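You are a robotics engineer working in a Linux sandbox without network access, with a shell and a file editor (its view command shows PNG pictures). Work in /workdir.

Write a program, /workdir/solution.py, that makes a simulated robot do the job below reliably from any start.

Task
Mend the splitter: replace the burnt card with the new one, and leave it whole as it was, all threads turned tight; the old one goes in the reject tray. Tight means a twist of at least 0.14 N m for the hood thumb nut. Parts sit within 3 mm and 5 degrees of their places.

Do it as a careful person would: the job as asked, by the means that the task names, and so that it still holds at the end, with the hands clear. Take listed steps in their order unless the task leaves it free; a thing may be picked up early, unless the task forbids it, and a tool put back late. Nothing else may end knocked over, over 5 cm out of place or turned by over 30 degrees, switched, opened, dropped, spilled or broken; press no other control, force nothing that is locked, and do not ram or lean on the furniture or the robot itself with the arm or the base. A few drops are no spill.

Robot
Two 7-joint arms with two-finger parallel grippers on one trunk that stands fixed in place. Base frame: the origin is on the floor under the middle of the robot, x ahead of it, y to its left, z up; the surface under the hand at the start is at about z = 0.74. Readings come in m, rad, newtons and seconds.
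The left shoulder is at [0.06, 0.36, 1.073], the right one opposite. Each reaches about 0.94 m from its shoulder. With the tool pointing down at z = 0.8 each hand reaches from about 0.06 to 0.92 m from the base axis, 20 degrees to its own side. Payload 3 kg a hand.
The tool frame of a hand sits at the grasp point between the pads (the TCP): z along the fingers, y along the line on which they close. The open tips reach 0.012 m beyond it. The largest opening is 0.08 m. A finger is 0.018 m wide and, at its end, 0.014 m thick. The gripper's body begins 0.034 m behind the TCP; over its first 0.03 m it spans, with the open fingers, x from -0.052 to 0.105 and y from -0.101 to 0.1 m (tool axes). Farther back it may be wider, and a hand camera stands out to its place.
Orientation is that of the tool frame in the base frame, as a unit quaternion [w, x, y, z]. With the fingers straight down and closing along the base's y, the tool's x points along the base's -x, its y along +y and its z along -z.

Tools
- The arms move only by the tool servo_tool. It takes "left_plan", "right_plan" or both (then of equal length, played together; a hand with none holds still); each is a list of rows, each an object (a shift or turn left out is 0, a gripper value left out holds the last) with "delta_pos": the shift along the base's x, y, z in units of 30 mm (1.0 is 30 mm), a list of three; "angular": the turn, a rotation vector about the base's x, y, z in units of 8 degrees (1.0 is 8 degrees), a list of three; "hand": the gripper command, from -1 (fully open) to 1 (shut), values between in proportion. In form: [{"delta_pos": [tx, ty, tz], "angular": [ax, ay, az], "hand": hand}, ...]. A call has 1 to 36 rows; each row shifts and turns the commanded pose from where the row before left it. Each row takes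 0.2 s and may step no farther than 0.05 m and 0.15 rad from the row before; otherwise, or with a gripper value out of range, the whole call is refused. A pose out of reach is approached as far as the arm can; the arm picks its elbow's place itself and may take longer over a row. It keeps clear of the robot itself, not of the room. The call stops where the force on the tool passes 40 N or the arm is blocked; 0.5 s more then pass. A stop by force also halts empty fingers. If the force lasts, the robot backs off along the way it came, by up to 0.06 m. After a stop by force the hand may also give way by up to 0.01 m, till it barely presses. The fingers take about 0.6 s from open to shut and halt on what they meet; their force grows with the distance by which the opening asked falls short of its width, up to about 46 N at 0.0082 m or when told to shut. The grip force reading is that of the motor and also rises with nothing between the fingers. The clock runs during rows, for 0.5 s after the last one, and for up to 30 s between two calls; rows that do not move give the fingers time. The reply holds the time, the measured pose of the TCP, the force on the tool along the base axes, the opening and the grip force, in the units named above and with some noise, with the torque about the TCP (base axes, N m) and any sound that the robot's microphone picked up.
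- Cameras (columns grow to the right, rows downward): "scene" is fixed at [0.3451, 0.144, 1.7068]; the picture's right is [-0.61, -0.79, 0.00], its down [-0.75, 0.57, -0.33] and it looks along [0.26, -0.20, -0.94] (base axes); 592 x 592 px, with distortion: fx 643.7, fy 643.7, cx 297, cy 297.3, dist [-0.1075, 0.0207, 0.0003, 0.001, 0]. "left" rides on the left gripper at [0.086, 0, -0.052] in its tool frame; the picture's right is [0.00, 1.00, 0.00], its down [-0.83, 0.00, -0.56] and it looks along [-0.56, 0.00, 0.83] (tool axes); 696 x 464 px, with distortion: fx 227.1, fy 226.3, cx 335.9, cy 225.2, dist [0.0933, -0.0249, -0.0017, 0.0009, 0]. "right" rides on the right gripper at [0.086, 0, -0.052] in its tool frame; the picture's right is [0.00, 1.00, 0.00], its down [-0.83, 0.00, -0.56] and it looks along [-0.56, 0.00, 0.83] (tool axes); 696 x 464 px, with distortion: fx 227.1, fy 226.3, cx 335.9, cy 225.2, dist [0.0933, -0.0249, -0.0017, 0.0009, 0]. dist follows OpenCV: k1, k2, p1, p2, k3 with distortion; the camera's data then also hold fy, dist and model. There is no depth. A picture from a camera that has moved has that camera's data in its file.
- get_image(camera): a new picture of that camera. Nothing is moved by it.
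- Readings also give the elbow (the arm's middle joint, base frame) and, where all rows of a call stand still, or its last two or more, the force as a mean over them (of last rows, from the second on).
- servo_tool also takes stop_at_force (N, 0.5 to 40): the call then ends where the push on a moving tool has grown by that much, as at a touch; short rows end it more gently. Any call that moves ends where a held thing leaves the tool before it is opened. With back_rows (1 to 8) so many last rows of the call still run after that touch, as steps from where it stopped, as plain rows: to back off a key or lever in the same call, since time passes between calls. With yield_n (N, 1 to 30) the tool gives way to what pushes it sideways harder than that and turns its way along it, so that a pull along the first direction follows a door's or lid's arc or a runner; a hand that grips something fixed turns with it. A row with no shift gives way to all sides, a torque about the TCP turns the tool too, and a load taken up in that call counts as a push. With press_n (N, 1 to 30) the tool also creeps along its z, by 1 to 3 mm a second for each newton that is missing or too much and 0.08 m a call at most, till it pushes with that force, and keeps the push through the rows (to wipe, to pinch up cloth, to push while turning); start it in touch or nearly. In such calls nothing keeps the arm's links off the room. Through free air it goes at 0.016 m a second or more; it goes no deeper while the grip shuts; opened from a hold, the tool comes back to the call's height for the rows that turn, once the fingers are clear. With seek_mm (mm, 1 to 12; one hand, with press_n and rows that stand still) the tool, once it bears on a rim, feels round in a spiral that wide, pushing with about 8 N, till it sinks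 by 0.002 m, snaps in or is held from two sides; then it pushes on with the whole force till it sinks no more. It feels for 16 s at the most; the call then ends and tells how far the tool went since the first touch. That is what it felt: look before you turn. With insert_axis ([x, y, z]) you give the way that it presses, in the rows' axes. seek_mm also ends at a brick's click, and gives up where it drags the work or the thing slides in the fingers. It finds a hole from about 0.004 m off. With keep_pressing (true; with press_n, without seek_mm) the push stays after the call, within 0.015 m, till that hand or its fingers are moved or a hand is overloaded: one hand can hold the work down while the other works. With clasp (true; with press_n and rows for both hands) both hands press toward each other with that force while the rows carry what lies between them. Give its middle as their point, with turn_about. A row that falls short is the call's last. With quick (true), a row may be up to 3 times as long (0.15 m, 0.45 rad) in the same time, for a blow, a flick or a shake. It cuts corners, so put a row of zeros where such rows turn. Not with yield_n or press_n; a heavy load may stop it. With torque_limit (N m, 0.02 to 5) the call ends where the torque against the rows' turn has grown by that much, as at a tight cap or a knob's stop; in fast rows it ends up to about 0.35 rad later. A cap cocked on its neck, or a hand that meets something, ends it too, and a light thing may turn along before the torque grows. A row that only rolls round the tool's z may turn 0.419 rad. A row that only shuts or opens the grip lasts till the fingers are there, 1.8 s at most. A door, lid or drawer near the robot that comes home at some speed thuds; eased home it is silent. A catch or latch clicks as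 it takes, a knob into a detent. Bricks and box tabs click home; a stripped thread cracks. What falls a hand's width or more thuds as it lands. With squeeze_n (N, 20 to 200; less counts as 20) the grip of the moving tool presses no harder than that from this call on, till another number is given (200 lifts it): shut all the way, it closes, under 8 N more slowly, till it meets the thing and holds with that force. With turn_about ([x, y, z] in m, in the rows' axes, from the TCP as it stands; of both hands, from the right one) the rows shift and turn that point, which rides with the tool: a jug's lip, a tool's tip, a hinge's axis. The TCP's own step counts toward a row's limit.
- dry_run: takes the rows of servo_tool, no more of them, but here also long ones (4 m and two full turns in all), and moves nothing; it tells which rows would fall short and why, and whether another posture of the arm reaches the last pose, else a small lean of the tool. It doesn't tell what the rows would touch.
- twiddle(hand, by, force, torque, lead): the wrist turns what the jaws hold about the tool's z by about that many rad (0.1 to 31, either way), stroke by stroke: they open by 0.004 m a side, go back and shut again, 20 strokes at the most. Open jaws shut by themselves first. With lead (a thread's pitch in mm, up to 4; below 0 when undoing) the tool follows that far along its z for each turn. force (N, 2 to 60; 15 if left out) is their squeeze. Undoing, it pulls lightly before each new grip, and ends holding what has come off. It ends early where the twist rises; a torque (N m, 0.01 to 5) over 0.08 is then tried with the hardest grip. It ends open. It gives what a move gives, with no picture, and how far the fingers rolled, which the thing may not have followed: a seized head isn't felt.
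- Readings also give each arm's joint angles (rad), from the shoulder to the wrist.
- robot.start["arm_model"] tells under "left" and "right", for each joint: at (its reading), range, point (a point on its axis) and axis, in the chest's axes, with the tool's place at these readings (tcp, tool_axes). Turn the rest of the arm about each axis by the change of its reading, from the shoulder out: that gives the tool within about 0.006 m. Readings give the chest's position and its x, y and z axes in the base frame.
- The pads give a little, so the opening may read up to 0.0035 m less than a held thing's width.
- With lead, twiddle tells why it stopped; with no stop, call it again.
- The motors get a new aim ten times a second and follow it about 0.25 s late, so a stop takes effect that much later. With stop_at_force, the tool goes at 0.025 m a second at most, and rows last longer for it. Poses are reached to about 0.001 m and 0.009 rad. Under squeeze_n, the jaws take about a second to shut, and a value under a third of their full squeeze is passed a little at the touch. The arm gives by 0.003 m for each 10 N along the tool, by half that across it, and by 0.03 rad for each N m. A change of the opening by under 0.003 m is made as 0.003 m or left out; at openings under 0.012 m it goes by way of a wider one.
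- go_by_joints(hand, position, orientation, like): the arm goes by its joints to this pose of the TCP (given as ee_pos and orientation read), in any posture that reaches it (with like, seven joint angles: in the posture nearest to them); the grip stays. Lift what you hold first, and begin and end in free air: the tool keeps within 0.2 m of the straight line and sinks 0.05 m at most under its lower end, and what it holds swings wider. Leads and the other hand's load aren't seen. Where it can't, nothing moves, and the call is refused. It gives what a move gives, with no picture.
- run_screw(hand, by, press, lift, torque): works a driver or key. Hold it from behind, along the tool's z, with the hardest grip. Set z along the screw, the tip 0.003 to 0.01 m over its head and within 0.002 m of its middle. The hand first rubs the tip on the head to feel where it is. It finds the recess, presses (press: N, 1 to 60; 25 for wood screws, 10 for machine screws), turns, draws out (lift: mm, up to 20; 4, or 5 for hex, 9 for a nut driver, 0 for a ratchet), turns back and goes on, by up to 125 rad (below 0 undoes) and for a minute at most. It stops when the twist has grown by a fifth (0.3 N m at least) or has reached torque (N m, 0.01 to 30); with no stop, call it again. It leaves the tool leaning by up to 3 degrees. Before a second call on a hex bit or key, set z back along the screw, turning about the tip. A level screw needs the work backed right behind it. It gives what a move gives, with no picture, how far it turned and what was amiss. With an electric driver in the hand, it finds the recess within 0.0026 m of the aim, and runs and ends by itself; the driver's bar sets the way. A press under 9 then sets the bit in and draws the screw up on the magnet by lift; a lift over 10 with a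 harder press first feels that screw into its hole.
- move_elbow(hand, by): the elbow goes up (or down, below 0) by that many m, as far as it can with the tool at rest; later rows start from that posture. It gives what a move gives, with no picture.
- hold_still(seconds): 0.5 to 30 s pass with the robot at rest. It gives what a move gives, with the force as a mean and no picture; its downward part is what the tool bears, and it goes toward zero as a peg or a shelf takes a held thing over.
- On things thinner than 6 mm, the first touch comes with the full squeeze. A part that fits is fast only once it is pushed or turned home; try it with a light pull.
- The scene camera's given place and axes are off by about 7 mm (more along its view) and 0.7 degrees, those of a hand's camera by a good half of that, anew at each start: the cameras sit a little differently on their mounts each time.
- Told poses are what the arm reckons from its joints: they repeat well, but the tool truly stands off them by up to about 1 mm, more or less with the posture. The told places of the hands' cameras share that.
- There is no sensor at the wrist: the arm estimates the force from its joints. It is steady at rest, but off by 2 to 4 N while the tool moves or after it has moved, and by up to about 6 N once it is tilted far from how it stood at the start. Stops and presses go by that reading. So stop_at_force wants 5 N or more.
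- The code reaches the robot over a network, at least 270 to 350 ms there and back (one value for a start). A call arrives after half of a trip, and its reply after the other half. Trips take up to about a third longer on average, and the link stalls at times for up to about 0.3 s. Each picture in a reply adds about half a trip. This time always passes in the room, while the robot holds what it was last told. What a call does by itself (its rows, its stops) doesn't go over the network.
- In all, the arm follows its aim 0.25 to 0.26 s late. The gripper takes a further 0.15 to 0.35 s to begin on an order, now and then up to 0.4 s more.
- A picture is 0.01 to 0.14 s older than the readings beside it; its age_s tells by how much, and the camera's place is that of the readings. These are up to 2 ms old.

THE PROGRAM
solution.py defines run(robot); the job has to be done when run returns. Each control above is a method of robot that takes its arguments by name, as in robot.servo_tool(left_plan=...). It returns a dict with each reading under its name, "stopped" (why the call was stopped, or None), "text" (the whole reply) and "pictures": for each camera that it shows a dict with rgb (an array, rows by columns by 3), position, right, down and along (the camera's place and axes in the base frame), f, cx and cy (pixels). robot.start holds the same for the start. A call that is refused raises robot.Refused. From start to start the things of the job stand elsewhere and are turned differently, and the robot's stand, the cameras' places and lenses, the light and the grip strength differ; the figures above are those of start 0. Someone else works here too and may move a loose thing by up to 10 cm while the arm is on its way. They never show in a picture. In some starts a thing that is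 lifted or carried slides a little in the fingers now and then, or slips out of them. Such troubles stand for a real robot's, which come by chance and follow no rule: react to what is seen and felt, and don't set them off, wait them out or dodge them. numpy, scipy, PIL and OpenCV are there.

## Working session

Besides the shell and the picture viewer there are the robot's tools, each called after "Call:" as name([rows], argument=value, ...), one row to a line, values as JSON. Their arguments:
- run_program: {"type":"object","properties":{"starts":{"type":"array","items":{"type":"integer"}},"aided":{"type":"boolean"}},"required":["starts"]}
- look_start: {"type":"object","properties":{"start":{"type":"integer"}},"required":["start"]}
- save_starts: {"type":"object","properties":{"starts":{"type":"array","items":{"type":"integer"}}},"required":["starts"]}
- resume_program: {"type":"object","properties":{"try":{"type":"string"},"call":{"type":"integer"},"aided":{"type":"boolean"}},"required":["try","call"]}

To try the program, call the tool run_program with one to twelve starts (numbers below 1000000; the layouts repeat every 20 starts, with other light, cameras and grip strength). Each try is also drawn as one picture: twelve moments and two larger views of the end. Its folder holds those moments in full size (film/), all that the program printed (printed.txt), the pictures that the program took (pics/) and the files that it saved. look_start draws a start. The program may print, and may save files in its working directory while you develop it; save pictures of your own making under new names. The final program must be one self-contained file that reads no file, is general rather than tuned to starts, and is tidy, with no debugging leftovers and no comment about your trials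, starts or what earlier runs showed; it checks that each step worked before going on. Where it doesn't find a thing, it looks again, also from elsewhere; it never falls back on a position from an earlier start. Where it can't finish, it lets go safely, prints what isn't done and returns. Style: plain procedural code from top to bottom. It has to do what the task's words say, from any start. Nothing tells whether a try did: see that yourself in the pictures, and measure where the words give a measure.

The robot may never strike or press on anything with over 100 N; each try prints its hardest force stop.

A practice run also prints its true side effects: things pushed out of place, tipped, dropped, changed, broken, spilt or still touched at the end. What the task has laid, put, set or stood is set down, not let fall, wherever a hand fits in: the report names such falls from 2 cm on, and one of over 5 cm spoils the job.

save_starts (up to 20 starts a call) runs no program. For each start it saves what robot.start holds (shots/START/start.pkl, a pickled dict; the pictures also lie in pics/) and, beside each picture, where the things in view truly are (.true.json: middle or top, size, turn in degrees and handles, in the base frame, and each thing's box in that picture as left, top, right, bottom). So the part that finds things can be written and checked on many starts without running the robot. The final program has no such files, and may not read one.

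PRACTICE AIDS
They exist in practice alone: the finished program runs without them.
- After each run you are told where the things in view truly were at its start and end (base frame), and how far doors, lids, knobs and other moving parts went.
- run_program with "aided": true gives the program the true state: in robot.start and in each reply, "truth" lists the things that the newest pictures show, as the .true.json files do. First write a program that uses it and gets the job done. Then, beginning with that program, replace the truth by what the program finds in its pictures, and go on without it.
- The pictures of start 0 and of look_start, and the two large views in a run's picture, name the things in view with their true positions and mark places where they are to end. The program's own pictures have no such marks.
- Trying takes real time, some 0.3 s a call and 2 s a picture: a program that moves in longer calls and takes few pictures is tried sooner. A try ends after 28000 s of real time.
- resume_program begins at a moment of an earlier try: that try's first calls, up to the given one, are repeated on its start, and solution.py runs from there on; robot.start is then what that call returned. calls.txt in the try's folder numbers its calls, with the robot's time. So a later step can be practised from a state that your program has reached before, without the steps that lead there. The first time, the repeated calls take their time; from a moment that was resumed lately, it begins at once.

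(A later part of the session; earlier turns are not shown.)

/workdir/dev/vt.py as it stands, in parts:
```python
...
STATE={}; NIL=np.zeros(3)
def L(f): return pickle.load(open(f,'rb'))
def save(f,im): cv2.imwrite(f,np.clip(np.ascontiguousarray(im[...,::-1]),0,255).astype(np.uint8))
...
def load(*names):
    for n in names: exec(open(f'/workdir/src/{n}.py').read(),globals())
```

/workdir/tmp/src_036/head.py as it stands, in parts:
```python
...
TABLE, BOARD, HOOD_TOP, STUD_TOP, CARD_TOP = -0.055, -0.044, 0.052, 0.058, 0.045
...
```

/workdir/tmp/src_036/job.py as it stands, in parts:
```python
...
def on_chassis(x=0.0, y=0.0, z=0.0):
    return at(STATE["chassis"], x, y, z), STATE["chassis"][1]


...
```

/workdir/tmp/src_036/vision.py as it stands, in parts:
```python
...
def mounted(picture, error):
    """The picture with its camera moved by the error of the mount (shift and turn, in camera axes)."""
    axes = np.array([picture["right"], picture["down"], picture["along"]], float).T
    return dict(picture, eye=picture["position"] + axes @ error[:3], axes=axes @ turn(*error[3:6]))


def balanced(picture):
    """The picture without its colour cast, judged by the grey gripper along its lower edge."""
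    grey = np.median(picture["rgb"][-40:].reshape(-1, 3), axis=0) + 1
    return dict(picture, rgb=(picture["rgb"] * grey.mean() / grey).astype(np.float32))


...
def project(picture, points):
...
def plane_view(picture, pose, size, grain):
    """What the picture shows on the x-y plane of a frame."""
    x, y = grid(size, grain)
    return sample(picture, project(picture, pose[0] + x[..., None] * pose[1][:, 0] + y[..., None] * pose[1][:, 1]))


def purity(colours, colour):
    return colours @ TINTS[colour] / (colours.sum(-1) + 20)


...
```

```bash
cd /workdir && for s in 153 157; do echo == $s; awk '/> undo_nut/{n++} n>=1' runs/036_start$s/log.txt | awk '/> park_hood/{exit} {print}' | grep -v '= grip' | cut -c1-230 | head -50; done
```

```text
== 153
 112.3  > undo_nut 0.0560 call 67
 116.3    pic 15 call 70 left [0.2789, 0.3803, 1.3139]
 116.3    = seek left -> [615.2 120.3 794.9]r[0. 0. 0.] 
 125.1    = lower left -> True l p=[615.2 176.  862. ]r[  0.1  -0.  -90. ] F=[-0.1, -0.9, -1.3] Mz=0.0 w=0.0343 g=0.1
 136.8    = held_fast left -> True l p=[614.6 176.3 862.2]r[-0.1 -0.1 21.3] F=[0.2, -1.6, -1.9] Mz=-0.01 w=0.0187 g=42.4
 146.8    = held_fast left -> True l p=[615.1 176.3 861.6]r[ 0.1 -0.2 31. ] F=[-0.5, -1.8, -0.5] Mz=0.12 w=0.0187 g=42.3
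 156.7    = held_fast left -> True l p=[614.9 176.4 862.1]r[-0.1 -0.2 31.8] F=[1.1, -0.8, -2.0] Mz=-0.05 w=0.019 g=42.1
 167.0    = held_fast left -> True l p=[614.9 176.2 862.2]r[ 0.  -0.1 32.2] F=[-0.3, -0.6, -1.1] Mz=-0.1 w=0.019 g=41.8
 177.3    = held_fast left -> True l p=[615.1 176.4 862. ]r[-0.3 -0.3 31.6] F=[0.1, -0.9, 0.5] Mz=0.07 w=0.0187 g=42.5
 187.2    = held_fast left -> True l p=[615.3 176.3 861.9]r[ 0.  -0.3 31.8] F=[-0.5, -0.4, -0.1] Mz=-0.12 w=0.0185 g=41.8
 197.3    = held_fast left -> True l p=[615.3 176.6 862.5]r[ 0.  -0.1 32.2] F=[1.2, -1.6, 0.2] Mz=-0.2 w=0.019 g=41.8
 207.3    = held_fast left -> True l p=[615.  176.3 862. ]r[-0.1 -0.1 31.6] F=[-0.6, -0.5, 1.0] Mz=-0.16 w=0.0192 g=41.6
 217.4    = held_fast left -> False l p=[615.1 176.6 866.2]r[-0.3  0.  31.6] F=[-0.9, -0.9, -1.4] Mz=-0.05 w=0.019 g=42.3
 217.4  < undo_nut -> 9 l p=[615.1 176.6 866.2]r[-0.3  0.  31.6] F=[-0.9, -0.9, -1.4] Mz=-0.05 w=0.019 g=42.3
 217.4  > park_nut [[615.3  64.3 846.9]] call 111
 219.0    > free_spot -0.0500 0.1700 . call 112
 223.5      pic 16 call 116 left [0.2069, 0.4491, 1.351] nut[634, 350, 962]y-168t0(in l [ 0.7 -0.5  3.7])
 223.5    < free_spot -> [565.1 285.3 750.9] l p=[634.7 350.5 965.7]r[-0.1 -0.3  0.1] F=[-1.0, -2.2, -1.0] Mz=-0.07 w=0.019 g=42.2
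 235.1    = touch left 0.0500 -> True l p=[565.2 285.6 763.3]r[  0.1  -0.  -90.2] F=[-1.1, -0.9, 0.0] Mz=0.01 w=0.019 g=41.7
 239.4    = set_down left 0.0340 -> None l p=[564.9 285.4 782.5]r[  0.1  -0.  -90.2] F=[-0.4, -0.2, -1.4] Mz=0.04 w=0.0341 g=0.1
 239.4  < park_nut -> [565.1 285.3 756.2] l p=[564.9 285.4 782.5]r[  0.1  -0.  -90.2] F=[-0.4, -0.2, -1.4] Mz=0.04 w=0.0341 g=0.1
 239.4  > undo_nut -0.0560 call 122
 246.4    pic 17 call 126 left [0.2751, 0.371, 1.3188] nut[565, 286, 756]y102t0
 246.4    = seek left -> [615.2 120.6 794.9]r[ 0.   0.  -0.2] 
 255.2    = lower left -> True l p=[615.3  64.9 861.2]r[  0.3   0.1 -90.3] F=[-1.7, -1.0, 0.6] Mz=-0.07 w=0.0341 g=0.0
 266.5    = held_fast left -> True l p=[614.6  64.4 862.5]r[-0.2  0.  14.3] F=[-0.7, -0.8, 0.0] Mz=0.1 w=0.0187 g=42.4
 276.3    = held_fast left -> True l p=[615.1  64.3 861.8]r[-0.3 -0.2 23. ] F=[-1.2, -2.2, -1.0] Mz=-0.15 w=0.019 g=42.0
 286.1    = held_fast left -> True l p=[615.2  64.3 862.1]r[ 0.1 -0.1 24.3] F=[1.1, -2.2, -0.1] Mz=-0.12 w=0.019 g=41.9
 296.3    = held_fast left -> True l p=[615.   64.3 862.2]r[-0.2 -0.2 23.8] F=[-1.2, 0.5, 0.7] Mz=0.2 w=0.0187 g=41.8
 306.3    = held_fast left -> True l p=[615.3  64.6 861.9]r[ 0.  -0.1 24. ] F=[-2.0, 0.3, -0.5] Mz=-0.01 w=0.0187 g=42.0
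 316.2    = held_fast left -> True l p=[615.2  64.4 861.9]r[-0.1 -0.2 23.9] F=[-0.9, 0.4, 0.1] Mz=0.0 w=0.0187 g=42.0
 326.4    = held_fast left -> True l p=[615.6  64.6 862.1]r[ 0.  -0.3 23.9] F=[-1.5, -1.8, 0.1] Mz=-0.05 w=0.0192 g=41.9
 336.7    = held_fast left -> True l p=[615.2  64.4 862.3]r[-0.1 -0.2 23.7] F=[-0.8, -0.2, 0.1] Mz=0.08 w=0.019 g=42.2
 346.6    = held_fast left -> False l p=[615.7  64.8 866.1]r[ 0.1  0.1 23.1] F=[0.1, 0.6, -1.0] Mz=0.07 w=0.0185 g=42.1
 346.6  < undo_nut -> 9 l p=[615.7  64.8 866.1]r[ 0.1  0.1 23.1] F=[0.1, 0.6, -1.0] Mz=0.07 w=0.0185 g=42.1
 346.6  > park_nut [[565.1 285.3 756.2]] call 167
 348.1    > free_spot -0.0500 0.1700 . call 168
 354.0      pic 18 call 172 left [0.2081, 0.429, 1.356] hood[616, 120, 821]y-90t0 nut[636, 350, 962]y-161t0(in l [ 0.4 -0.5  3.4]) chassis[614, 120, 802]y-90t0
 354.0    < free_spot -> [565.8 285.8 750.9] l p=[636.4 350.5 965.4]r[ 0.2 -0.1 -0.2] F=[-0.7, 0.0, -1.1] Mz=0.02 w=0.0187 g=41.9
 364.7    = touch left 0.0500 -> True l p=[565.2 285.6 774.1]r[ -0.3  -0.  -90. ] F=[-1.6, 0.0, -0.2] Mz=0.09 w=0.0187 g=41.9
 368.1    = set_down left 0.0340 -> None l p=[565.4 285.7 794.1]r[ -0.3  -0.  -90. ] F=[1.6, -1.2, -0.5] Mz=-0.1 w=0.0336 g=0.1
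 368.1  < park_nut -> [565.8 285.8 756.2] l p=[565.4 285.7 794.1]r[ -0.3  -0.  -90. ] F=[1.6, -1.2, -0.5] Mz=-0.1 w=0.0336 g=0.1
 368.1  > free_spot 0.0200 0.2400 . call 178
 374.8    pic 19 call 182 left [0.2082, 0.429, 1.356] nut[565, 286, 767]y109t0
 374.8  < free_spot -> [636.  355.5 750.9] l p=[636.3 350.9 964.5]r[ 0.1 -0.1 -0.5] F=[-2.1, -0.2, -1.1] Mz=0.11 w=0.0336 g=0.0
== 157
 109.0  > undo_nut 0.0560 call 67
 113.2    pic 15 call 70 left [0.3162, 0.3472, 1.275]
 113.2    = seek left -> [664.9  69.2 795.1]r[ 0. -0.  0.] 
 121.6    = lower left -> True l p=[665.  125.4 861. ]r[ -0.3  -0.1 -90. ] F=[-0.9, -1.6, 1.8] Mz=-0.04 w=0.0343 g=0.1
 132.8    = held_fast left -> True l p=[664.8 125.8 861.3]r[ 0.  -0.2 22.7] F=[1.1, 1.2, -0.3] Mz=-0.02 w=0.0188 g=46.3
 142.4    = held_fast left -> True l p=[665.3 126.  862.5]r[ 0.  -0.2 31.2] F=[-0.8, 0.2, 0.6] Mz=0.04 w=0.0188 g=46.1
 151.6    = held_fast left -> True l p=[664.8 125.7 861.9]r[ 0.5 -0.3 31.2] F=[0.2, -0.8, -0.2] Mz=0.19 w=0.0188 g=46.4
 161.6    = held_fast left -> True l p=[664.8 125.5 862.5]r[ 0.2  0.  31.3] F=[-0.9, 0.1, 0.5] Mz=0.25 w=0.0188 g=45.9
 171.3    = held_fast left -> True l p=[664.6 125.6 861.9]r[-0.1 -0.1 31.7] F=[0.8, -1.8, 0.3] Mz=0.19 w=0.0185 g=45.5
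 181.7    = held_fast left -> True l p=[664.3 125.2 862.9]r[ 0.1  0.  31.7] F=[-1.4, -0.2, -0.2] Mz=0.07 w=0.0185 g=46.4
 191.3    = held_fast left -> True l p=[664.8 125.5 861.8]r[ 0.1 -0.2 31.6] F=[-0.4, -1.3, 0.8] Mz=0.09 w=0.0191 g=45.8
 201.1    = held_fast left -> True l p=[664.9 125.6 862.6]r[ 0.  -0.2 31.3] F=[-1.6, -0.2, 2.3] Mz=0.12 w=0.0191 g=46.1
 210.8    = held_fast left -> False l p=[665.3 125.7 866.7]r[-0.1 -0.1 31.6] F=[0.5, 0.5, -1.7] Mz=0.08 w=0.0188 g=45.9
 210.8  < undo_nut -> 9 l p=[665.3 125.7 866.7]r[-0.1 -0.1 31.6] F=[0.5, 0.5, -1.7] Mz=0.08 w=0.0188 g=45.9
 210.8  > park_nut [[664.9  13.2 847.1]] call 111
 212.3    > free_spot -0.0500 0.1700 . call 112
 218.2      pic 16 call 116 left [0.2561, 0.4362, 1.3228] nut[684, 300, 961]y-169t0(in l [0.4 0.5 3.9])
 218.2    < free_spot -> [614.7 234.2 751.1] l p=[684.4 299.5 964.9]r[ 0.1  0.  -0.2] F=[0.9, -0.4, 0.1] Mz=0.0 w=0.0188 g=46.3
 228.7    = touch left 0.0500 -> True l p=[614.8 234.5 763.1]r[  0.1  -0.1 -90.2] F=[1.2, 0.3, 2.1] Mz=0.27 w=0.0188 g=45.4
 232.1    = set_down left 0.0340 -> None l p=[614.9 234.7 782.9]r[  0.1  -0.1 -90.2] F=[0.8, -0.7, -0.1] Mz=-0.07 w=0.034 g=0.1
 232.1  < park_nut -> [614.7 234.2 756.4] l p=[614.9 234.7 782.9]r[  0.1  -0.1 -90.2] F=[0.8, -0.7, -0.1] Mz=-0.07 w=0.034 g=0.1
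 232.1  > undo_nut -0.0560 call 122
 238.8    pic 17 call 126 left [0.3141, 0.3419, 1.2769] nut[615, 235, 756]y101t0
 238.8    = seek left -> [665.   69.  795.1]r[ 0.  -0.  -0.1] 
 246.9    = lower left -> True l p=[664.5  13.  861.8]r[ -0.1   0.1 -90. ] F=[1.2, -0.7, 0.5] Mz=0.21 w=0.034 g=0.1
 257.6    = held_fast left -> True l p=[664.2  13.3 862. ]r[ 0.3  0.  17.6] F=[-0.5, 5.3, 0.3] Mz=0.18 w=0.0188 g=46.1
 267.3    = held_fast left -> True l p=[664.5  13.3 861.8]r[ 0.   0.1 24.5] F=[0.7, -2.2, 1.5] Mz=0.3 w=0.0188 g=46.5
 277.0    = held_fast left -> True l p=[664.8  13.6 862.7]r[ 0.6 -0.2 25.5] F=[0.2, -0.8, 0.4] Mz=0.38 w=0.0188 g=46.0
 287.0    = held_fast left -> True l p=[664.3  13.2 862.3]r[ 0.2 -0.1 25.5] F=[-0.9, 1.2, 0.2] Mz=0.25 w=0.0188 g=46.3
 296.5    = held_fast left -> True l p=[665.5  13.7 861.8]r[ 0.   0.1 26.3] F=[0.2, -0.6, 0.1] Mz=0.18 w=0.0185 g=45.7
 306.3    = held_fast left -> True l p=[665.3  13.5 862.5]r[ 0.  -0.2 25.5] F=[0.3, -1.3, 1.2] Mz=0.33 w=0.0188 g=45.4
 316.0    = held_fast left -> True l p=[665.2  13.7 862.4]r[ 0.  -0.2 25.8] F=[0.4, -0.9, 0.0] Mz=0.21 w=0.0188 g=45.2
 325.5    = held_fast left -> True l p=[664.6  13.2 862.1]r[ 0.7 -0.1 25.8] F=[2.2, -0.3, -0.2] Mz=0.05 w=0.0191 g=46.3
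 335.3    = held_fast left -> False l p=[665.1  13.1 866.4]r[ 0.1 -0.2 25.4] F=[0.7, 0.0, -0.7] Mz=0.17 w=0.0188 g=45.8
 335.3  < undo_nut -> 9 l p=[665.1  13.1 866.4]r[ 0.1 -0.2 25.4] F=[0.7, 0.0, -0.7] Mz=0.17 w=0.0188 g=45.8
 335.3  > park_nut [[614.7 234.2 756.4]] call 167
 336.8    > free_spot -0.0500 0.1700 . call 168
 341.7      pic 18 call 172 left [0.255, 0.4219, 1.328] hood[665, 69, 821]y-90t0 nut[615, 234, 756]y101t0 nut[686, 299, 961]y-161t1(in l [-0.2  0.1  4.3]) chassis[664, 69, 802]y-90t0
 341.7    < free_spot -> [615.2 234.  751.1] l p=[685.8 298.9 965.3]r[0.1 0.2 0.1] F=[0.7, 0.2, 0.5] Mz=-0.05 w=0.0188 g=45.8
 351.1    = touch left 0.0500 -> True l p=[615.  234.4 774.1]r[ -0.    0.1 -90.3] F=[0.1, 0.4, 0.5] Mz=0.23 w=0.0188 g=46.5
 354.4    = set_down left 0.0340 -> None l p=[614.7 234.6 794.2]r[ -0.    0.1 -90.2] F=[0.6, -1.9, -0.4] Mz=-0.02 w=0.0337 g=0.0
 354.4  < park_nut -> [615.2 234.  756.4] l p=[614.7 234.6 794.2]r[ -0.    0.1 -90.2] F=[0.6, -1.9, -0.4] Mz=-0.02 w=0.0337 g=0.0
 354.4  > free_spot 0.0200 0.2400 . call 178
 360.9    pic 19 call 182 left [0.254, 0.4191, 1.329] nut[615, 234, 767]y108t0
 360.9  < free_spot -> [685.3 304.  751.1] l p=[685.8 298.9 964.9]r[-0.2  0.  -0.1] F=[-0.3, -0.5, 0.9] Mz=-0.08 w=0.0337 g=0.0
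```

```bash
cd /workdir && cat dev/vt.py | head -60; cat > tmp/v1.py <<'E'
import sys; sys.path.insert(0,'dev')
from vt import *
ims=[]
for s in (153,157,150):
    d=pickle.load(open(f'runs/036_start{s}/snap_018.pkl','rb'))
    STATE['level']=d['level']; STATE['chassis']=d['chassis']
    p=balanced(mounted(d,d['mount']))
    v=plane_view(p,on_chassis(-0.01,0.21,BOARD),(0.2,0.2),0.0005)
    pur=purity(cv2.blur(plane_view(p,on_chassis(-0.01,0.21,BOARD),(0.2,0.2),0.002),(3,3)),'blue')
    print(s,np.percentile(pur,[1,10,50,90]))
    m=cv2.resize(np.clip(pur*1500,0,255).astype(np.uint8),(400,400),interpolation=cv2.INTER_NEAREST)
    a=np.zeros((464,696+800,3),np.uint8); a[:,:696]=d['rgb']; a[:400,696:1096]=np.clip(v,0,255); a[:400,1096:]=m[...,None]
    ims.append(a)
cv2.imwrite('tmp/a.png',np.vstack(ims)[...,::-1])
E
python tmp/v1.py
```

```text
import glob,pickle,sys,time
import numpy as np, cv2
from scipy.optimize import least_squares
from scipy.ndimage import gaussian_filter1d
from scipy.spatial.transform import Rotation
np.set_printoptions(suppress=True,linewidth=200,precision=2)
STATE={}; NIL=np.zeros(3)
def L(f): return pickle.load(open(f,'rb'))
def save(f,im): cv2.imwrite(f,np.clip(np.ascontiguousarray(im[...,::-1]),0,255).astype(np.uint8))
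def T(d,name): return [t for t in d['truth'] if t['name']==name and 'centre' in t]
def load(*names):
    for n in names: exec(open(f'/workdir/src/{n}.py').read(),globals())Traceback (most recent call last):
  File "/workdir/tmp/v1.py", line 7, in <module>
    p=balanced(mounted(d,d['mount']))
      ^^^^^^^^
NameError: name 'balanced' is not defined
```

View /workdir/tmp/a.png

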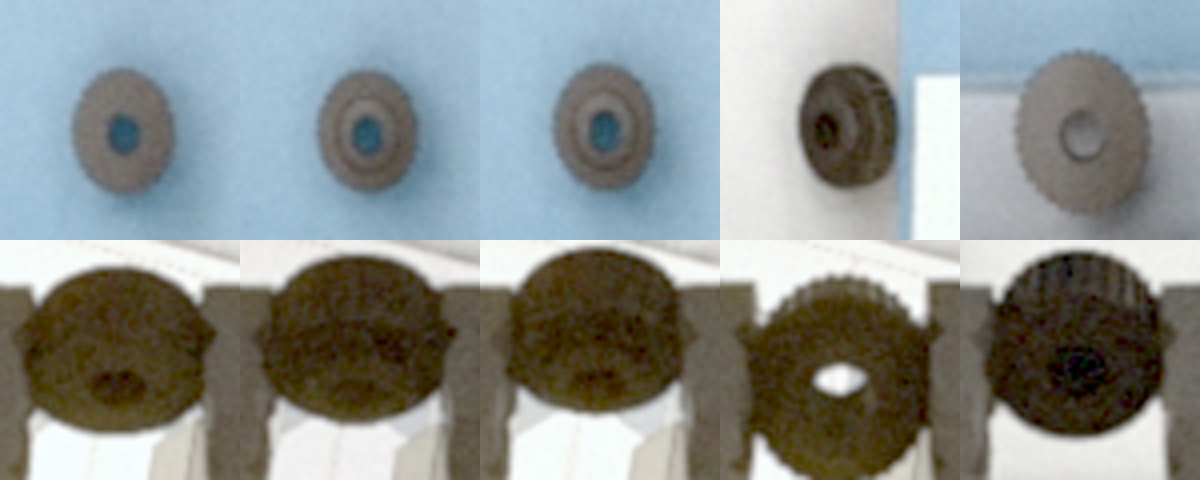

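```bash
cd /workdir && sed -i 's/^ims=\[\]/import vt; load("head","motion","vision"); exec(open("src\/job.py").read(),vt.__dict__); from vt import *\nims=[]/' tmp/v1.py && python tmp/v1.py
```

```text
153 [-0.    0.13  0.14  0.15]
157 [-0.01  0.13  0.14  0.15]
150 [0.   0.13 0.14 0.15]
```

View /workdir/tmp/a.png

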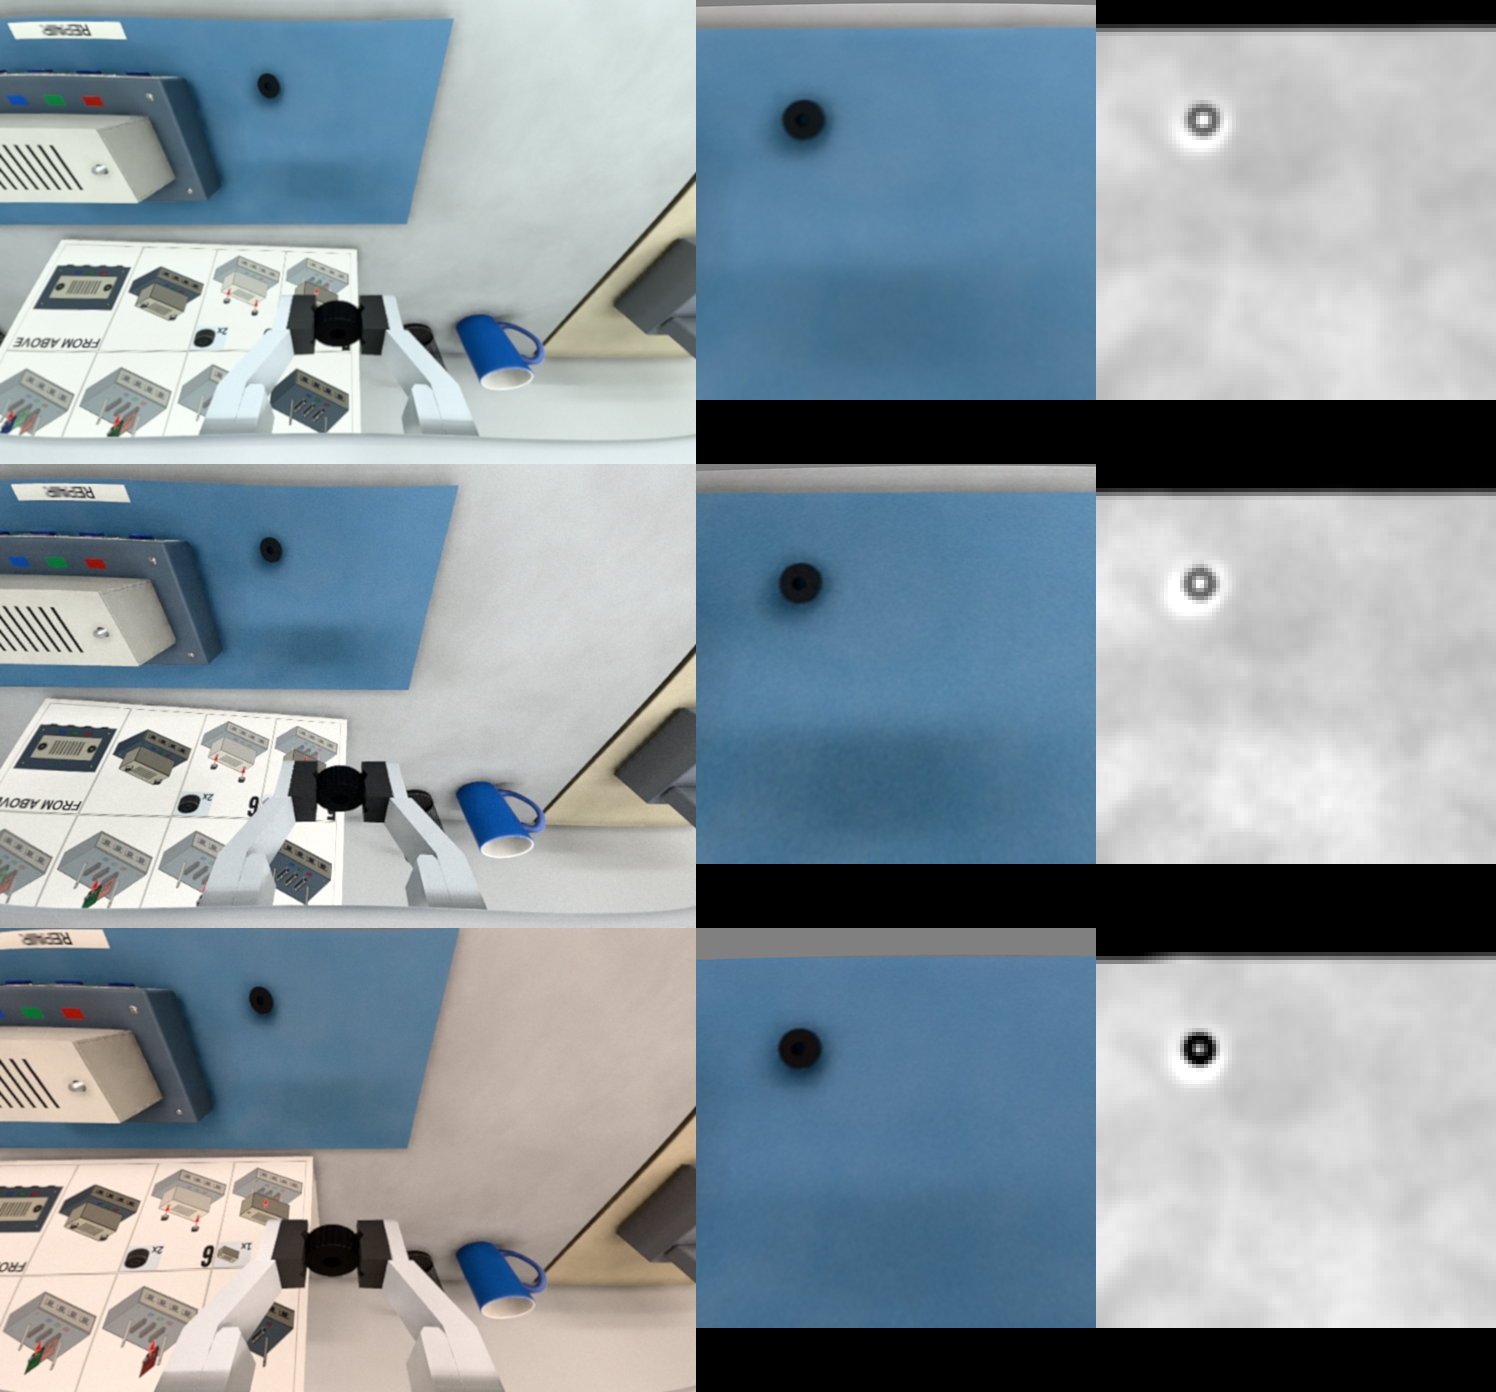

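```bash
cd /workdir && awk '/> seat_card/{n++} n>=1' runs/036_start148/log.txt | grep -v '= grip' | cut -c1-250 | head -70
```

```text
 449.2  > seat_card green [ 656.6 -134.3  762.8] call 243
 449.2    > pick_spare green [ 656.6 -134.3  762.8] call 243
 453.8      pic 29 call 247 right [0.2779, -0.242, 1.2861]
 457.9      pic 30 call 251 right [0.2579, -0.2509, 1.309]
 457.9      = seek right 0.0140 -> [578.7 -39.4 799.9]r[-0.   0.   0.6] 
 466.7      = lower right -> True r p=[579.5 -39.6 797.7]r[ 0.  -0.3  0.5] F=[-2.8, 0.1, -0.1] Mz=-0.02 w=0.0137 g=0.0
 469.5    < pick_spare -> True r p=[578.4 -39.3 827.7]r[ 0.  -0.3  0.5] F=[-1.9, -0.8, -1.6] Mz=0.0 w=0.0008 g=41.7
 469.5    > push_card green [0. 0. 0.] call 259
 475.2      pic 31 call 264 right [0.2891, -0.204, 1.2458] card[616, 118, 888]y-70t0(in r [-0.7 -2.7 19.9]) BURNT[663, -135, 759]y-180t90
 475.2      = seek right -> [614.1 120.9 795.8]r[ 0.   0.  -0.2] 
 477.1      > aim_card green call 265
 481.9        pic 32 call 268 left [0.217, 0.577, 1.26] card[615, 118, 887]y-90t0(in r [-0.5 -2.9 20.7])
 481.9        = fit_card green 0.0150 -> 0.58:[614.5 120.9 901.1]r[ 0.   2.3 -0.3] 
 481.9        = fit_card red 0.0080 -> 0.95:[613.8 150.9 840.2]r[-0.  -0.3 -0.2] 
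 481.9      < aim_card -> [613.4 120.9 847.4]r[-0.  -2.3 -0.2] r p=[614.5 120.9 907.7]r[ 0.   0.  -0.3] F=[-0.9, 0.1, -0.6] Mz=0.0 w=0.0008 g=42.2
 487.5      = lower right -> True r p=[613.7 121.  858.4]r[ 0.3 -2.3  0.1] F=[-1.6, 0.3, 1.1] Mz=0.02 w=0.0008 g=42.3
 489.7      = touch right 0.0130 -> False r p=[613.8 121.5 846.5]r[ 0.3 -2.3  0.1] F=[-0.7, -0.8, 3.5] Mz=0.12 w=0.0008 g=41.7
 492.9      EV r p=[615.5 122.6 845.7]r[ 0.5 -2.4  0.2] F=[-7.2, -6.4, 29.3] Mz=0.14 w=0.0009 g=42.5 {'press_n': 30} []
 494.9    < push_card -> False r p=[614.6 120.9 853.2]r[ 0.3 -2.3  0.1] F=[-1.3, 0.1, -1.4] Mz=-0.06 w=0.0008 g=41.9
 498.3    > push_card green [0. 0. 0.] call 276
 499.7      SLIPPED r p=[614.4 121.1 907.7]r[ 0.5 -2.3  0.1] F=[-1.2, -1.1, 0.5] Mz=0.09 w=0.0 g=32.5 ['stopped in row 3 (right hand): the held thing left the tool; the commanded pose is now the measured one'] call 277
 499.7    > pick_spare green [ 656.6 -134.3  762.8] call 277
 503.4      pic 33 call 281 right [0.2769, -0.2431, 1.287] card[614, 104, 817]y-90t42
 503.4      > survey right . [613.7 -29.1 799.8]r[ 0.   0.  -0.2] call 281
 507.8        pic 34 call 285 right [0.2019, -0.288, 1.358]
 512.2        pic 35 call 289 right [0.2419, -0.2361, 1.3139]
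 517.2        pic 36 call 293 right [0.1659, -0.3218, 1.38]
 521.9        pic 37 call 297 right [0.1251, -0.3069, 1.389]
 528.0        pic 38 call 301 right [0.196, -0.2519, 1.349]
 536.2        pic 39 call 305 right [0.212, -0.278, 1.3499]
 536.2      < survey -> None 
 536.2      = seek right 0.0140 -> None 
 536.2    < pick_spare -> False r p=[ 593.7  -29.  1005.9]r[ 0.1  0.1 90. ] F=[-2.1, 0.0, 1.4] Mz=0.07 w=0.0141 g=0.2
 536.2    > recover_card green [[ 656.6 -134.3  762.8]] call 305
 544.4      pic 40 call 309 right [0.2259, -0.1289, 1.234]
 544.4      = fit_card green 0.0060 -> None 
 544.4      > pinch_card right green [[ 656.6 -134.3  762.8]] [614.4 121.1 754.8] [0, 180, 90, 270] call 309
 550.4        pic 41 call 313 right [0.3041, -0.1569, 1.1488]
 550.4        > survey right . [614.4 121.1 754.8]r[0. 0. 0.] call 313
 554.9          pic 42 call 317 right [0.2111, -0.1788, 1.298]
 560.8          pic 43 call 321 right [0.278, -0.131, 1.1558]
 565.8          pic 44 call 325 right [0.251, -0.326, 1.3359]
 570.5          pic 45 call 329 right [0.2221, -0.27, 1.3419]
 581.2          pic 46 call 333 right [0.3309, -0.2799, 1.2359]
 581.2        < survey -> [606.6 117.9 845. ]r[ -0.  -0. -90.] 
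 591.8        pic 47 call 337 right [0.3131, -0.1789, 1.1721]
 591.8        > survey right . [606.6 117.9 845. ]r[ -0.  -0. -90.] call 337
 597.6          pic 48 call 341 right [0.238, -0.2178, 1.3069]
 603.2          pic 49 call 345 right [0.2821, -0.146, 1.1832]
 609.7          pic 50 call 349 right [0.2348, -0.318, 1.3449]
 614.6          pic 51 call 353 right [0.2051, -0.2629, 1.349]
 625.5          pic 52 call 357 right [0.3118, -0.273, 1.2611]
 625.5        < survey -> [612.3 126.8 848.5]r[  0.   0. 180.] 
 636.1        pic 53 call 361 right [0.3152, -0.1718, 1.154]
 636.1        > survey right . [612.3 126.8 848.5]r[  0.   0. 180.] call 361
 640.6          pic 54 call 365 right [0.24, -0.207, 1.2979]
 647.7          pic 55 call 369 right [0.2741, -0.1221, 1.1361]
 652.3          ELBOW right [0.3669, -0.4209, 1.167] [ 572.5    8.8 1005.6]r[ 0.   0.2 -0.3]
 654.2          ELBOW right [0.367, -0.4221, 1.167] [ 572.9    7.9 1005.6]r[ 0.   0.2 -0.3]
 654.2          pic 56 call 373 right [0.367, -0.4221, 1.167]
 659.3          pic 57 call 377 right [0.3212, -0.3279, 1.2662]
 670.5          pic 58 call 381 right [0.341, -0.2829, 1.2209]
 670.5        < survey -> [606.3 121.  848.4]r[ -0.  -0. -90.] 
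 681.3        pic 59 call 385 right [0.317, -0.18, 1.165]
 681.3        > survey right . [606.3 121.  848.4]r[ -0.  -0. -90.] call 385
 685.8          pic 60 call 389 right [0.246, -0.222, 1.3031]
 691.1          pic 61 call 393 right [0.282, -0.144, 1.1749]
 695.9          pic 62 call 397 right [0.246, -0.3291, 1.3401]
 700.7          pic 63 call 401 right [0.2211, -0.2718, 1.343]
 711.4          pic 64 call 405 right [0.3289, -0.284, 1.2408]
```

```bash
cd /workdir && awk '/> seat_card/{n++} n>=1' runs/036_start152/log.txt | awk '/> refit_hood/{exit} {print}' | grep -v '= grip' | cut -c1-210 | sed -n '8,75p'
```

```text
 509.8    > push_card green [0. 0. 0.] call 279
 514.1      SLIPPED r p=[707.8  30.1 907.5]r[ 0.1  0.  15.2] F=[1.7, -0.1, 4.3] Mz=0.06 w=0.0 g=35.7 ['stopped in row 4 (right hand): the held thing left the tool; the commanded pose is now the measured one'] c
 514.1    > pick_spare green [ 757.8 -186.9  762.3] call 282
 518.1      pic 33 call 286 right [0.3119, -0.228, 1.2331] card[712, -59, 757]y-59t71
 518.1      > survey right . [715.5 -80.7 799.3]r[-0.   0.  -0.3] call 286
 525.0        pic 34 call 290 right [0.251, -0.269, 1.3221]
 529.9        pic 35 call 294 right [0.2769, -0.2191, 1.273]
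 535.2        pic 36 call 298 right [0.231, -0.31, 1.347]
 539.9        pic 37 call 302 right [0.1748, -0.297, 1.372]
 546.2        pic 38 call 306 right [0.2598, -0.253, 1.3079]
 554.6        pic 39 call 310 right [0.277, -0.2941, 1.3081]
 554.6      < survey -> None 
 554.6      = seek right 0.0140 -> None 
 554.6    < pick_spare -> False r p=[ 695.1  -81.  1005.7]r[-0.1 -0.1 89.6] F=[1.2, -2.2, 2.1] Mz=0.02 w=0.0141 g=0.1
 554.6    > recover_card green [[ 757.8 -186.9  762.3]] call 310
 563.0      pic 40 call 314 right [0.307, -0.176, 1.1801]
 563.0      = fit_card green 0.0060 -> None 
 563.0      > pinch_card right green [[ 757.8 -186.9  762.3]] [707.8  30.1 754.3] [0, 180, 90, 270] call 314
 567.1        EV r p=[759.3  42.7 906.2]r[  0.2  -0.3 -34. ] F=[0.9, -0.5, 0.7] Mz=-0.02 w=0.0141 g=0.1 {} ['right hand out of reach, approached as far as the arm can: row 8 (row 8: the arm is stretched; short 
 568.3        pic 41 call 318 right [0.3432, -0.1969, 1.0782]
 573.3        pic 42 call 322 right [0.3489, -0.242, 1.1689]
 573.3        = seek right -> [706.6 -63.3 768.5]r[  0.   0. -59.] 
 575.0        pic 43 call 324 right [0.3489, -0.242, 1.1689]
 575.0        > pick_up right fallen card [706.6 -63.3 768.5] 0.0540 . 0 call 324
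 588.1          = lower right -> True r p=[708.  -65.1 788.4]r[ 17.8 -10.  120. ] F=[1.4, 1.0, 2.1] Mz=0.19 w=0.054 g=0.0
 592.2          = touch right 0.0350 -> True r p=[707.8 -65.1 777. ]r[ 18.   -9.9 120. ] F=[1.9, -1.7, 2.0] Mz=0.22 w=0.054 g=0.3
 598.2          SLIPPED r p=[707.9 -65.4 782.1]r[ 17.8 -10.  119.9] F=[2.4, -1.2, 1.7] Mz=0.11 w=0.0 g=25.7 [] call 335
 599.8        < pick_up -> None r p=[707.9 -65.4 782. ]r[ 17.8 -10.  119.9] F=[2.4, -1.1, 1.8] Mz=0.13 w=0.0543 g=0.1
 608.8        pic 44 call 341 right [0.3421, -0.2322, 1.1779] card[715, -57, 757]y-59t71
 608.8        = seek right -> [709.  -61.7 769.6]r[  0.    0.  -63.4] 
 610.5        pic 45 call 343 right [0.3421, -0.2322, 1.1779]
 610.5        > pick_up right fallen card [709.  -61.7 769.6] 0.0540 . 1 call 343
 622.5          = lower right -> True r p=[711.  -65.8 788.9]r[ 17.5  28.1 -61.7] F=[-0.6, -1.3, 1.5] Mz=0.22 w=0.0543 g=0.1
 626.5          = touch right 0.0350 -> True r p=[711.6 -65.5 778.3]r[ 17.5  28.1 -61.7] F=[0.4, -2.1, 3.9] Mz=0.16 w=0.0543 g=0.0
 632.5          SLIPPED r p=[711.1 -65.8 783.1]r[ 17.3  28.2 -61.7] F=[1.1, -0.6, 0.8] Mz=0.24 w=0.0 g=20.8 [] call 354
 634.1        < pick_up -> None r p=[711.2 -65.8 783.3]r[ 17.3  28.2 -61.6] F=[1.2, -0.6, 0.8] Mz=0.23 w=0.0538 g=0.0
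 641.4        pic 46 call 360 right [0.344, -0.232, 1.1701] card[715, -57, 757]y-65t73
 641.4        = seek right -> [713.2 -52.8 765.1]r[  -0.    -0.  -154.8] 
 643.1        pic 47 call 362 right [0.344, -0.232, 1.1701]
 643.1        > pick_up right fallen card [713.2 -52.8 765.1] 0.0540 . 2 call 362
 655.7          = lower right -> True r p=[713.4 -52.8 785.9]r[  0.    0.1 114.9] F=[-1.1, -2.3, 2.9] Mz=0.01 w=0.0538 g=0.1
 660.8          = touch right 0.0350 -> True r p=[713.3 -52.6 763.4]r[  0.    0.1 114.9] F=[-0.1, -0.9, 2.5] Mz=0.06 w=0.0538 g=0.1
 665.0          = held_fast right -> False r p=[713.4 -52.6 768.6]r[  0.    0.1 114.9] F=[1.2, 0.5, 1.9] Mz=0.09 w=0.0433 g=17.9
 666.4        < pick_up -> 0 r p=[713.3 -52.6 788.3]r[  0.    0.1 114.9] F=[1.8, -0.4, 2.3] Mz=0.08 w=0.0433 g=17.5
 666.4      < pinch_card -> True r p=[713.3 -52.6 788.3]r[  0.    0.1 114.9] F=[1.8, -0.4, 2.3] Mz=0.08 w=0.0433 g=17.5
 684.3      = touch right 0.0500 -> True r p=[515.6  40.2 754.1]r[ -0.1  -0.3 114.7] F=[-0.3, -0.4, 2.9] Mz=0.13 w=0.0433 g=17.6
 687.5      = set_down right 0.0600 -> None r p=[515.3  40.1 773.5]r[  0.3   0.1 114.7] F=[0.7, -1.5, 2.1] Mz=-0.02 w=0.0604 g=0.2
 694.5      > pinch_card left green [[ 757.8 -186.9  762.3]] [516.2  40.5 740.3] [0] call 385
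 698.5        pic 48 call 388 left [0.2889, 0.342, 1.3059] card[518, 33, 742]y34t92
 698.5        = seek left -> [515.9  38.2 755.4]r[  -0.    -0.  -156.8] 
 700.2        pic 49 call 390 left [0.2889, 0.342, 1.3059]
 700.2        > pick_up left fallen card [515.9  38.2 755.4] 0.0540 . 0 call 390
 710.3          = lower left -> True l p=[516.1  38.2 776.1]r[  0.1   0.  -66.7] F=[0.1, -0.3, 0.1] Mz=0.1 w=0.0538 g=0.1
 715.5          = touch left 0.0350 -> True l p=[515.3  38.  752.3]r[  0.    0.  -66.7] F=[-0.4, 0.4, -0.1] Mz=0.11 w=0.0538 g=0.1
 719.7          = held_fast left -> False l p=[516.1  38.4 756.9]r[  0.    0.  -66.7] F=[0.6, 0.2, -1.7] Mz=0.12 w=0.0424 g=18.0
 721.1        < pick_up -> 0 l p=[515.8  38.3 777.2]r[  0.    0.  -66.7] F=[0.7, 1.5, -1.0] Mz=0.07 w=0.0424 g=17.7
 721.1      < pinch_card -> True l p=[515.8  38.3 777.2]r[  0.    0.  -66.7] F=[0.7, 1.5, -1.0] Mz=0.07 w=0.0424 g=17.7
 721.1      > hand_over True call 401
 737.8        = lower right -> True r p=[601.1 101.7 970.1]r[ 0.  -0.2 26.5] F=[0.6, -1.6, 2.9] Mz=0.15 w=0.0198 g=0.1
 747.5      < hand_over -> None l p=[ 419.8  340.2 1070.6]r[-0.1 -0.2 -0.1] F=[0.4, -0.1, 0.5] Mz=-0.08 w=0.08 g=0.1
 747.5    < recover_card -> None r p=[600.9 101.  970.3]r[ 0.1  0.1 26.5] F=[-0.4, -0.3, 2.0] Mz=0.02 w=0.0008 g=46.2
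 747.5    > push_card green [0. 0. 0.] call 412
 751.5      pic 50 call 416 right [0.3278, -0.206, 1.1779] card[716, 67, 888]y-70t1(in r [ 0.6 -1.7 18.8])
 751.5      = seek right -> [716.5  69.5 795.3]r[ 0.   0.  -0.3] 
 753.4      > aim_card green call 417
 758.0        pic 51 call 420 left [0.3019, 0.511, 1.232] card[716, 68, 889]y-90t1(in r [ 0.5 -2.2 18.3])
 758.0        = fit_card green 0.0150 -> 0.88:[716.6  70.2 909.5]r[ 0.   0.8 -0.2] 
 758.0        = fit_card red 0.0080 -> 0.94:[716.1  99.5 838.7]r[-0.  -0.  -0.3] 
```

```bash
cd /workdir && cat > tmp/pre.py <<'E'
import sys; sys.path.insert(0,'/workdir/dev')
import vt
vt.load("head","motion","vision","job")
from vt import *
def P(f):
    d=L(f); STATE['level']=d['level']; STATE['chassis']=d['chassis']
    return d,balanced(mounted(d,d['mount']))
E
cat > tmp/v2.py <<'E'
exec(open('/workdir/tmp/pre.py').read())
ims=[]
d,p=P('runs/036_start148/snap_032.pkl')
c=project(p,d['tools']['right'][0]+[0,0,-0.04]).astype(int)
a=cv2.resize(d['rgb'][max(c[1]-116,0):max(c[1]-116,0)+232,c[0]-174:c[0]+174],None,fx=2,fy=2,interpolation=cv2.INTER_CUBIC)
ims=[a]+[L(f'runs/036_start148/snap_{i:03d}.pkl')['rgb'] for i in (40,41,46,47,52)]
save('tmp/a.png',np.vstack([np.hstack(ims[i:i+2]) for i in (0,2,4)]))
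E
python tmp/v2.py
```

```text
(no output)
```

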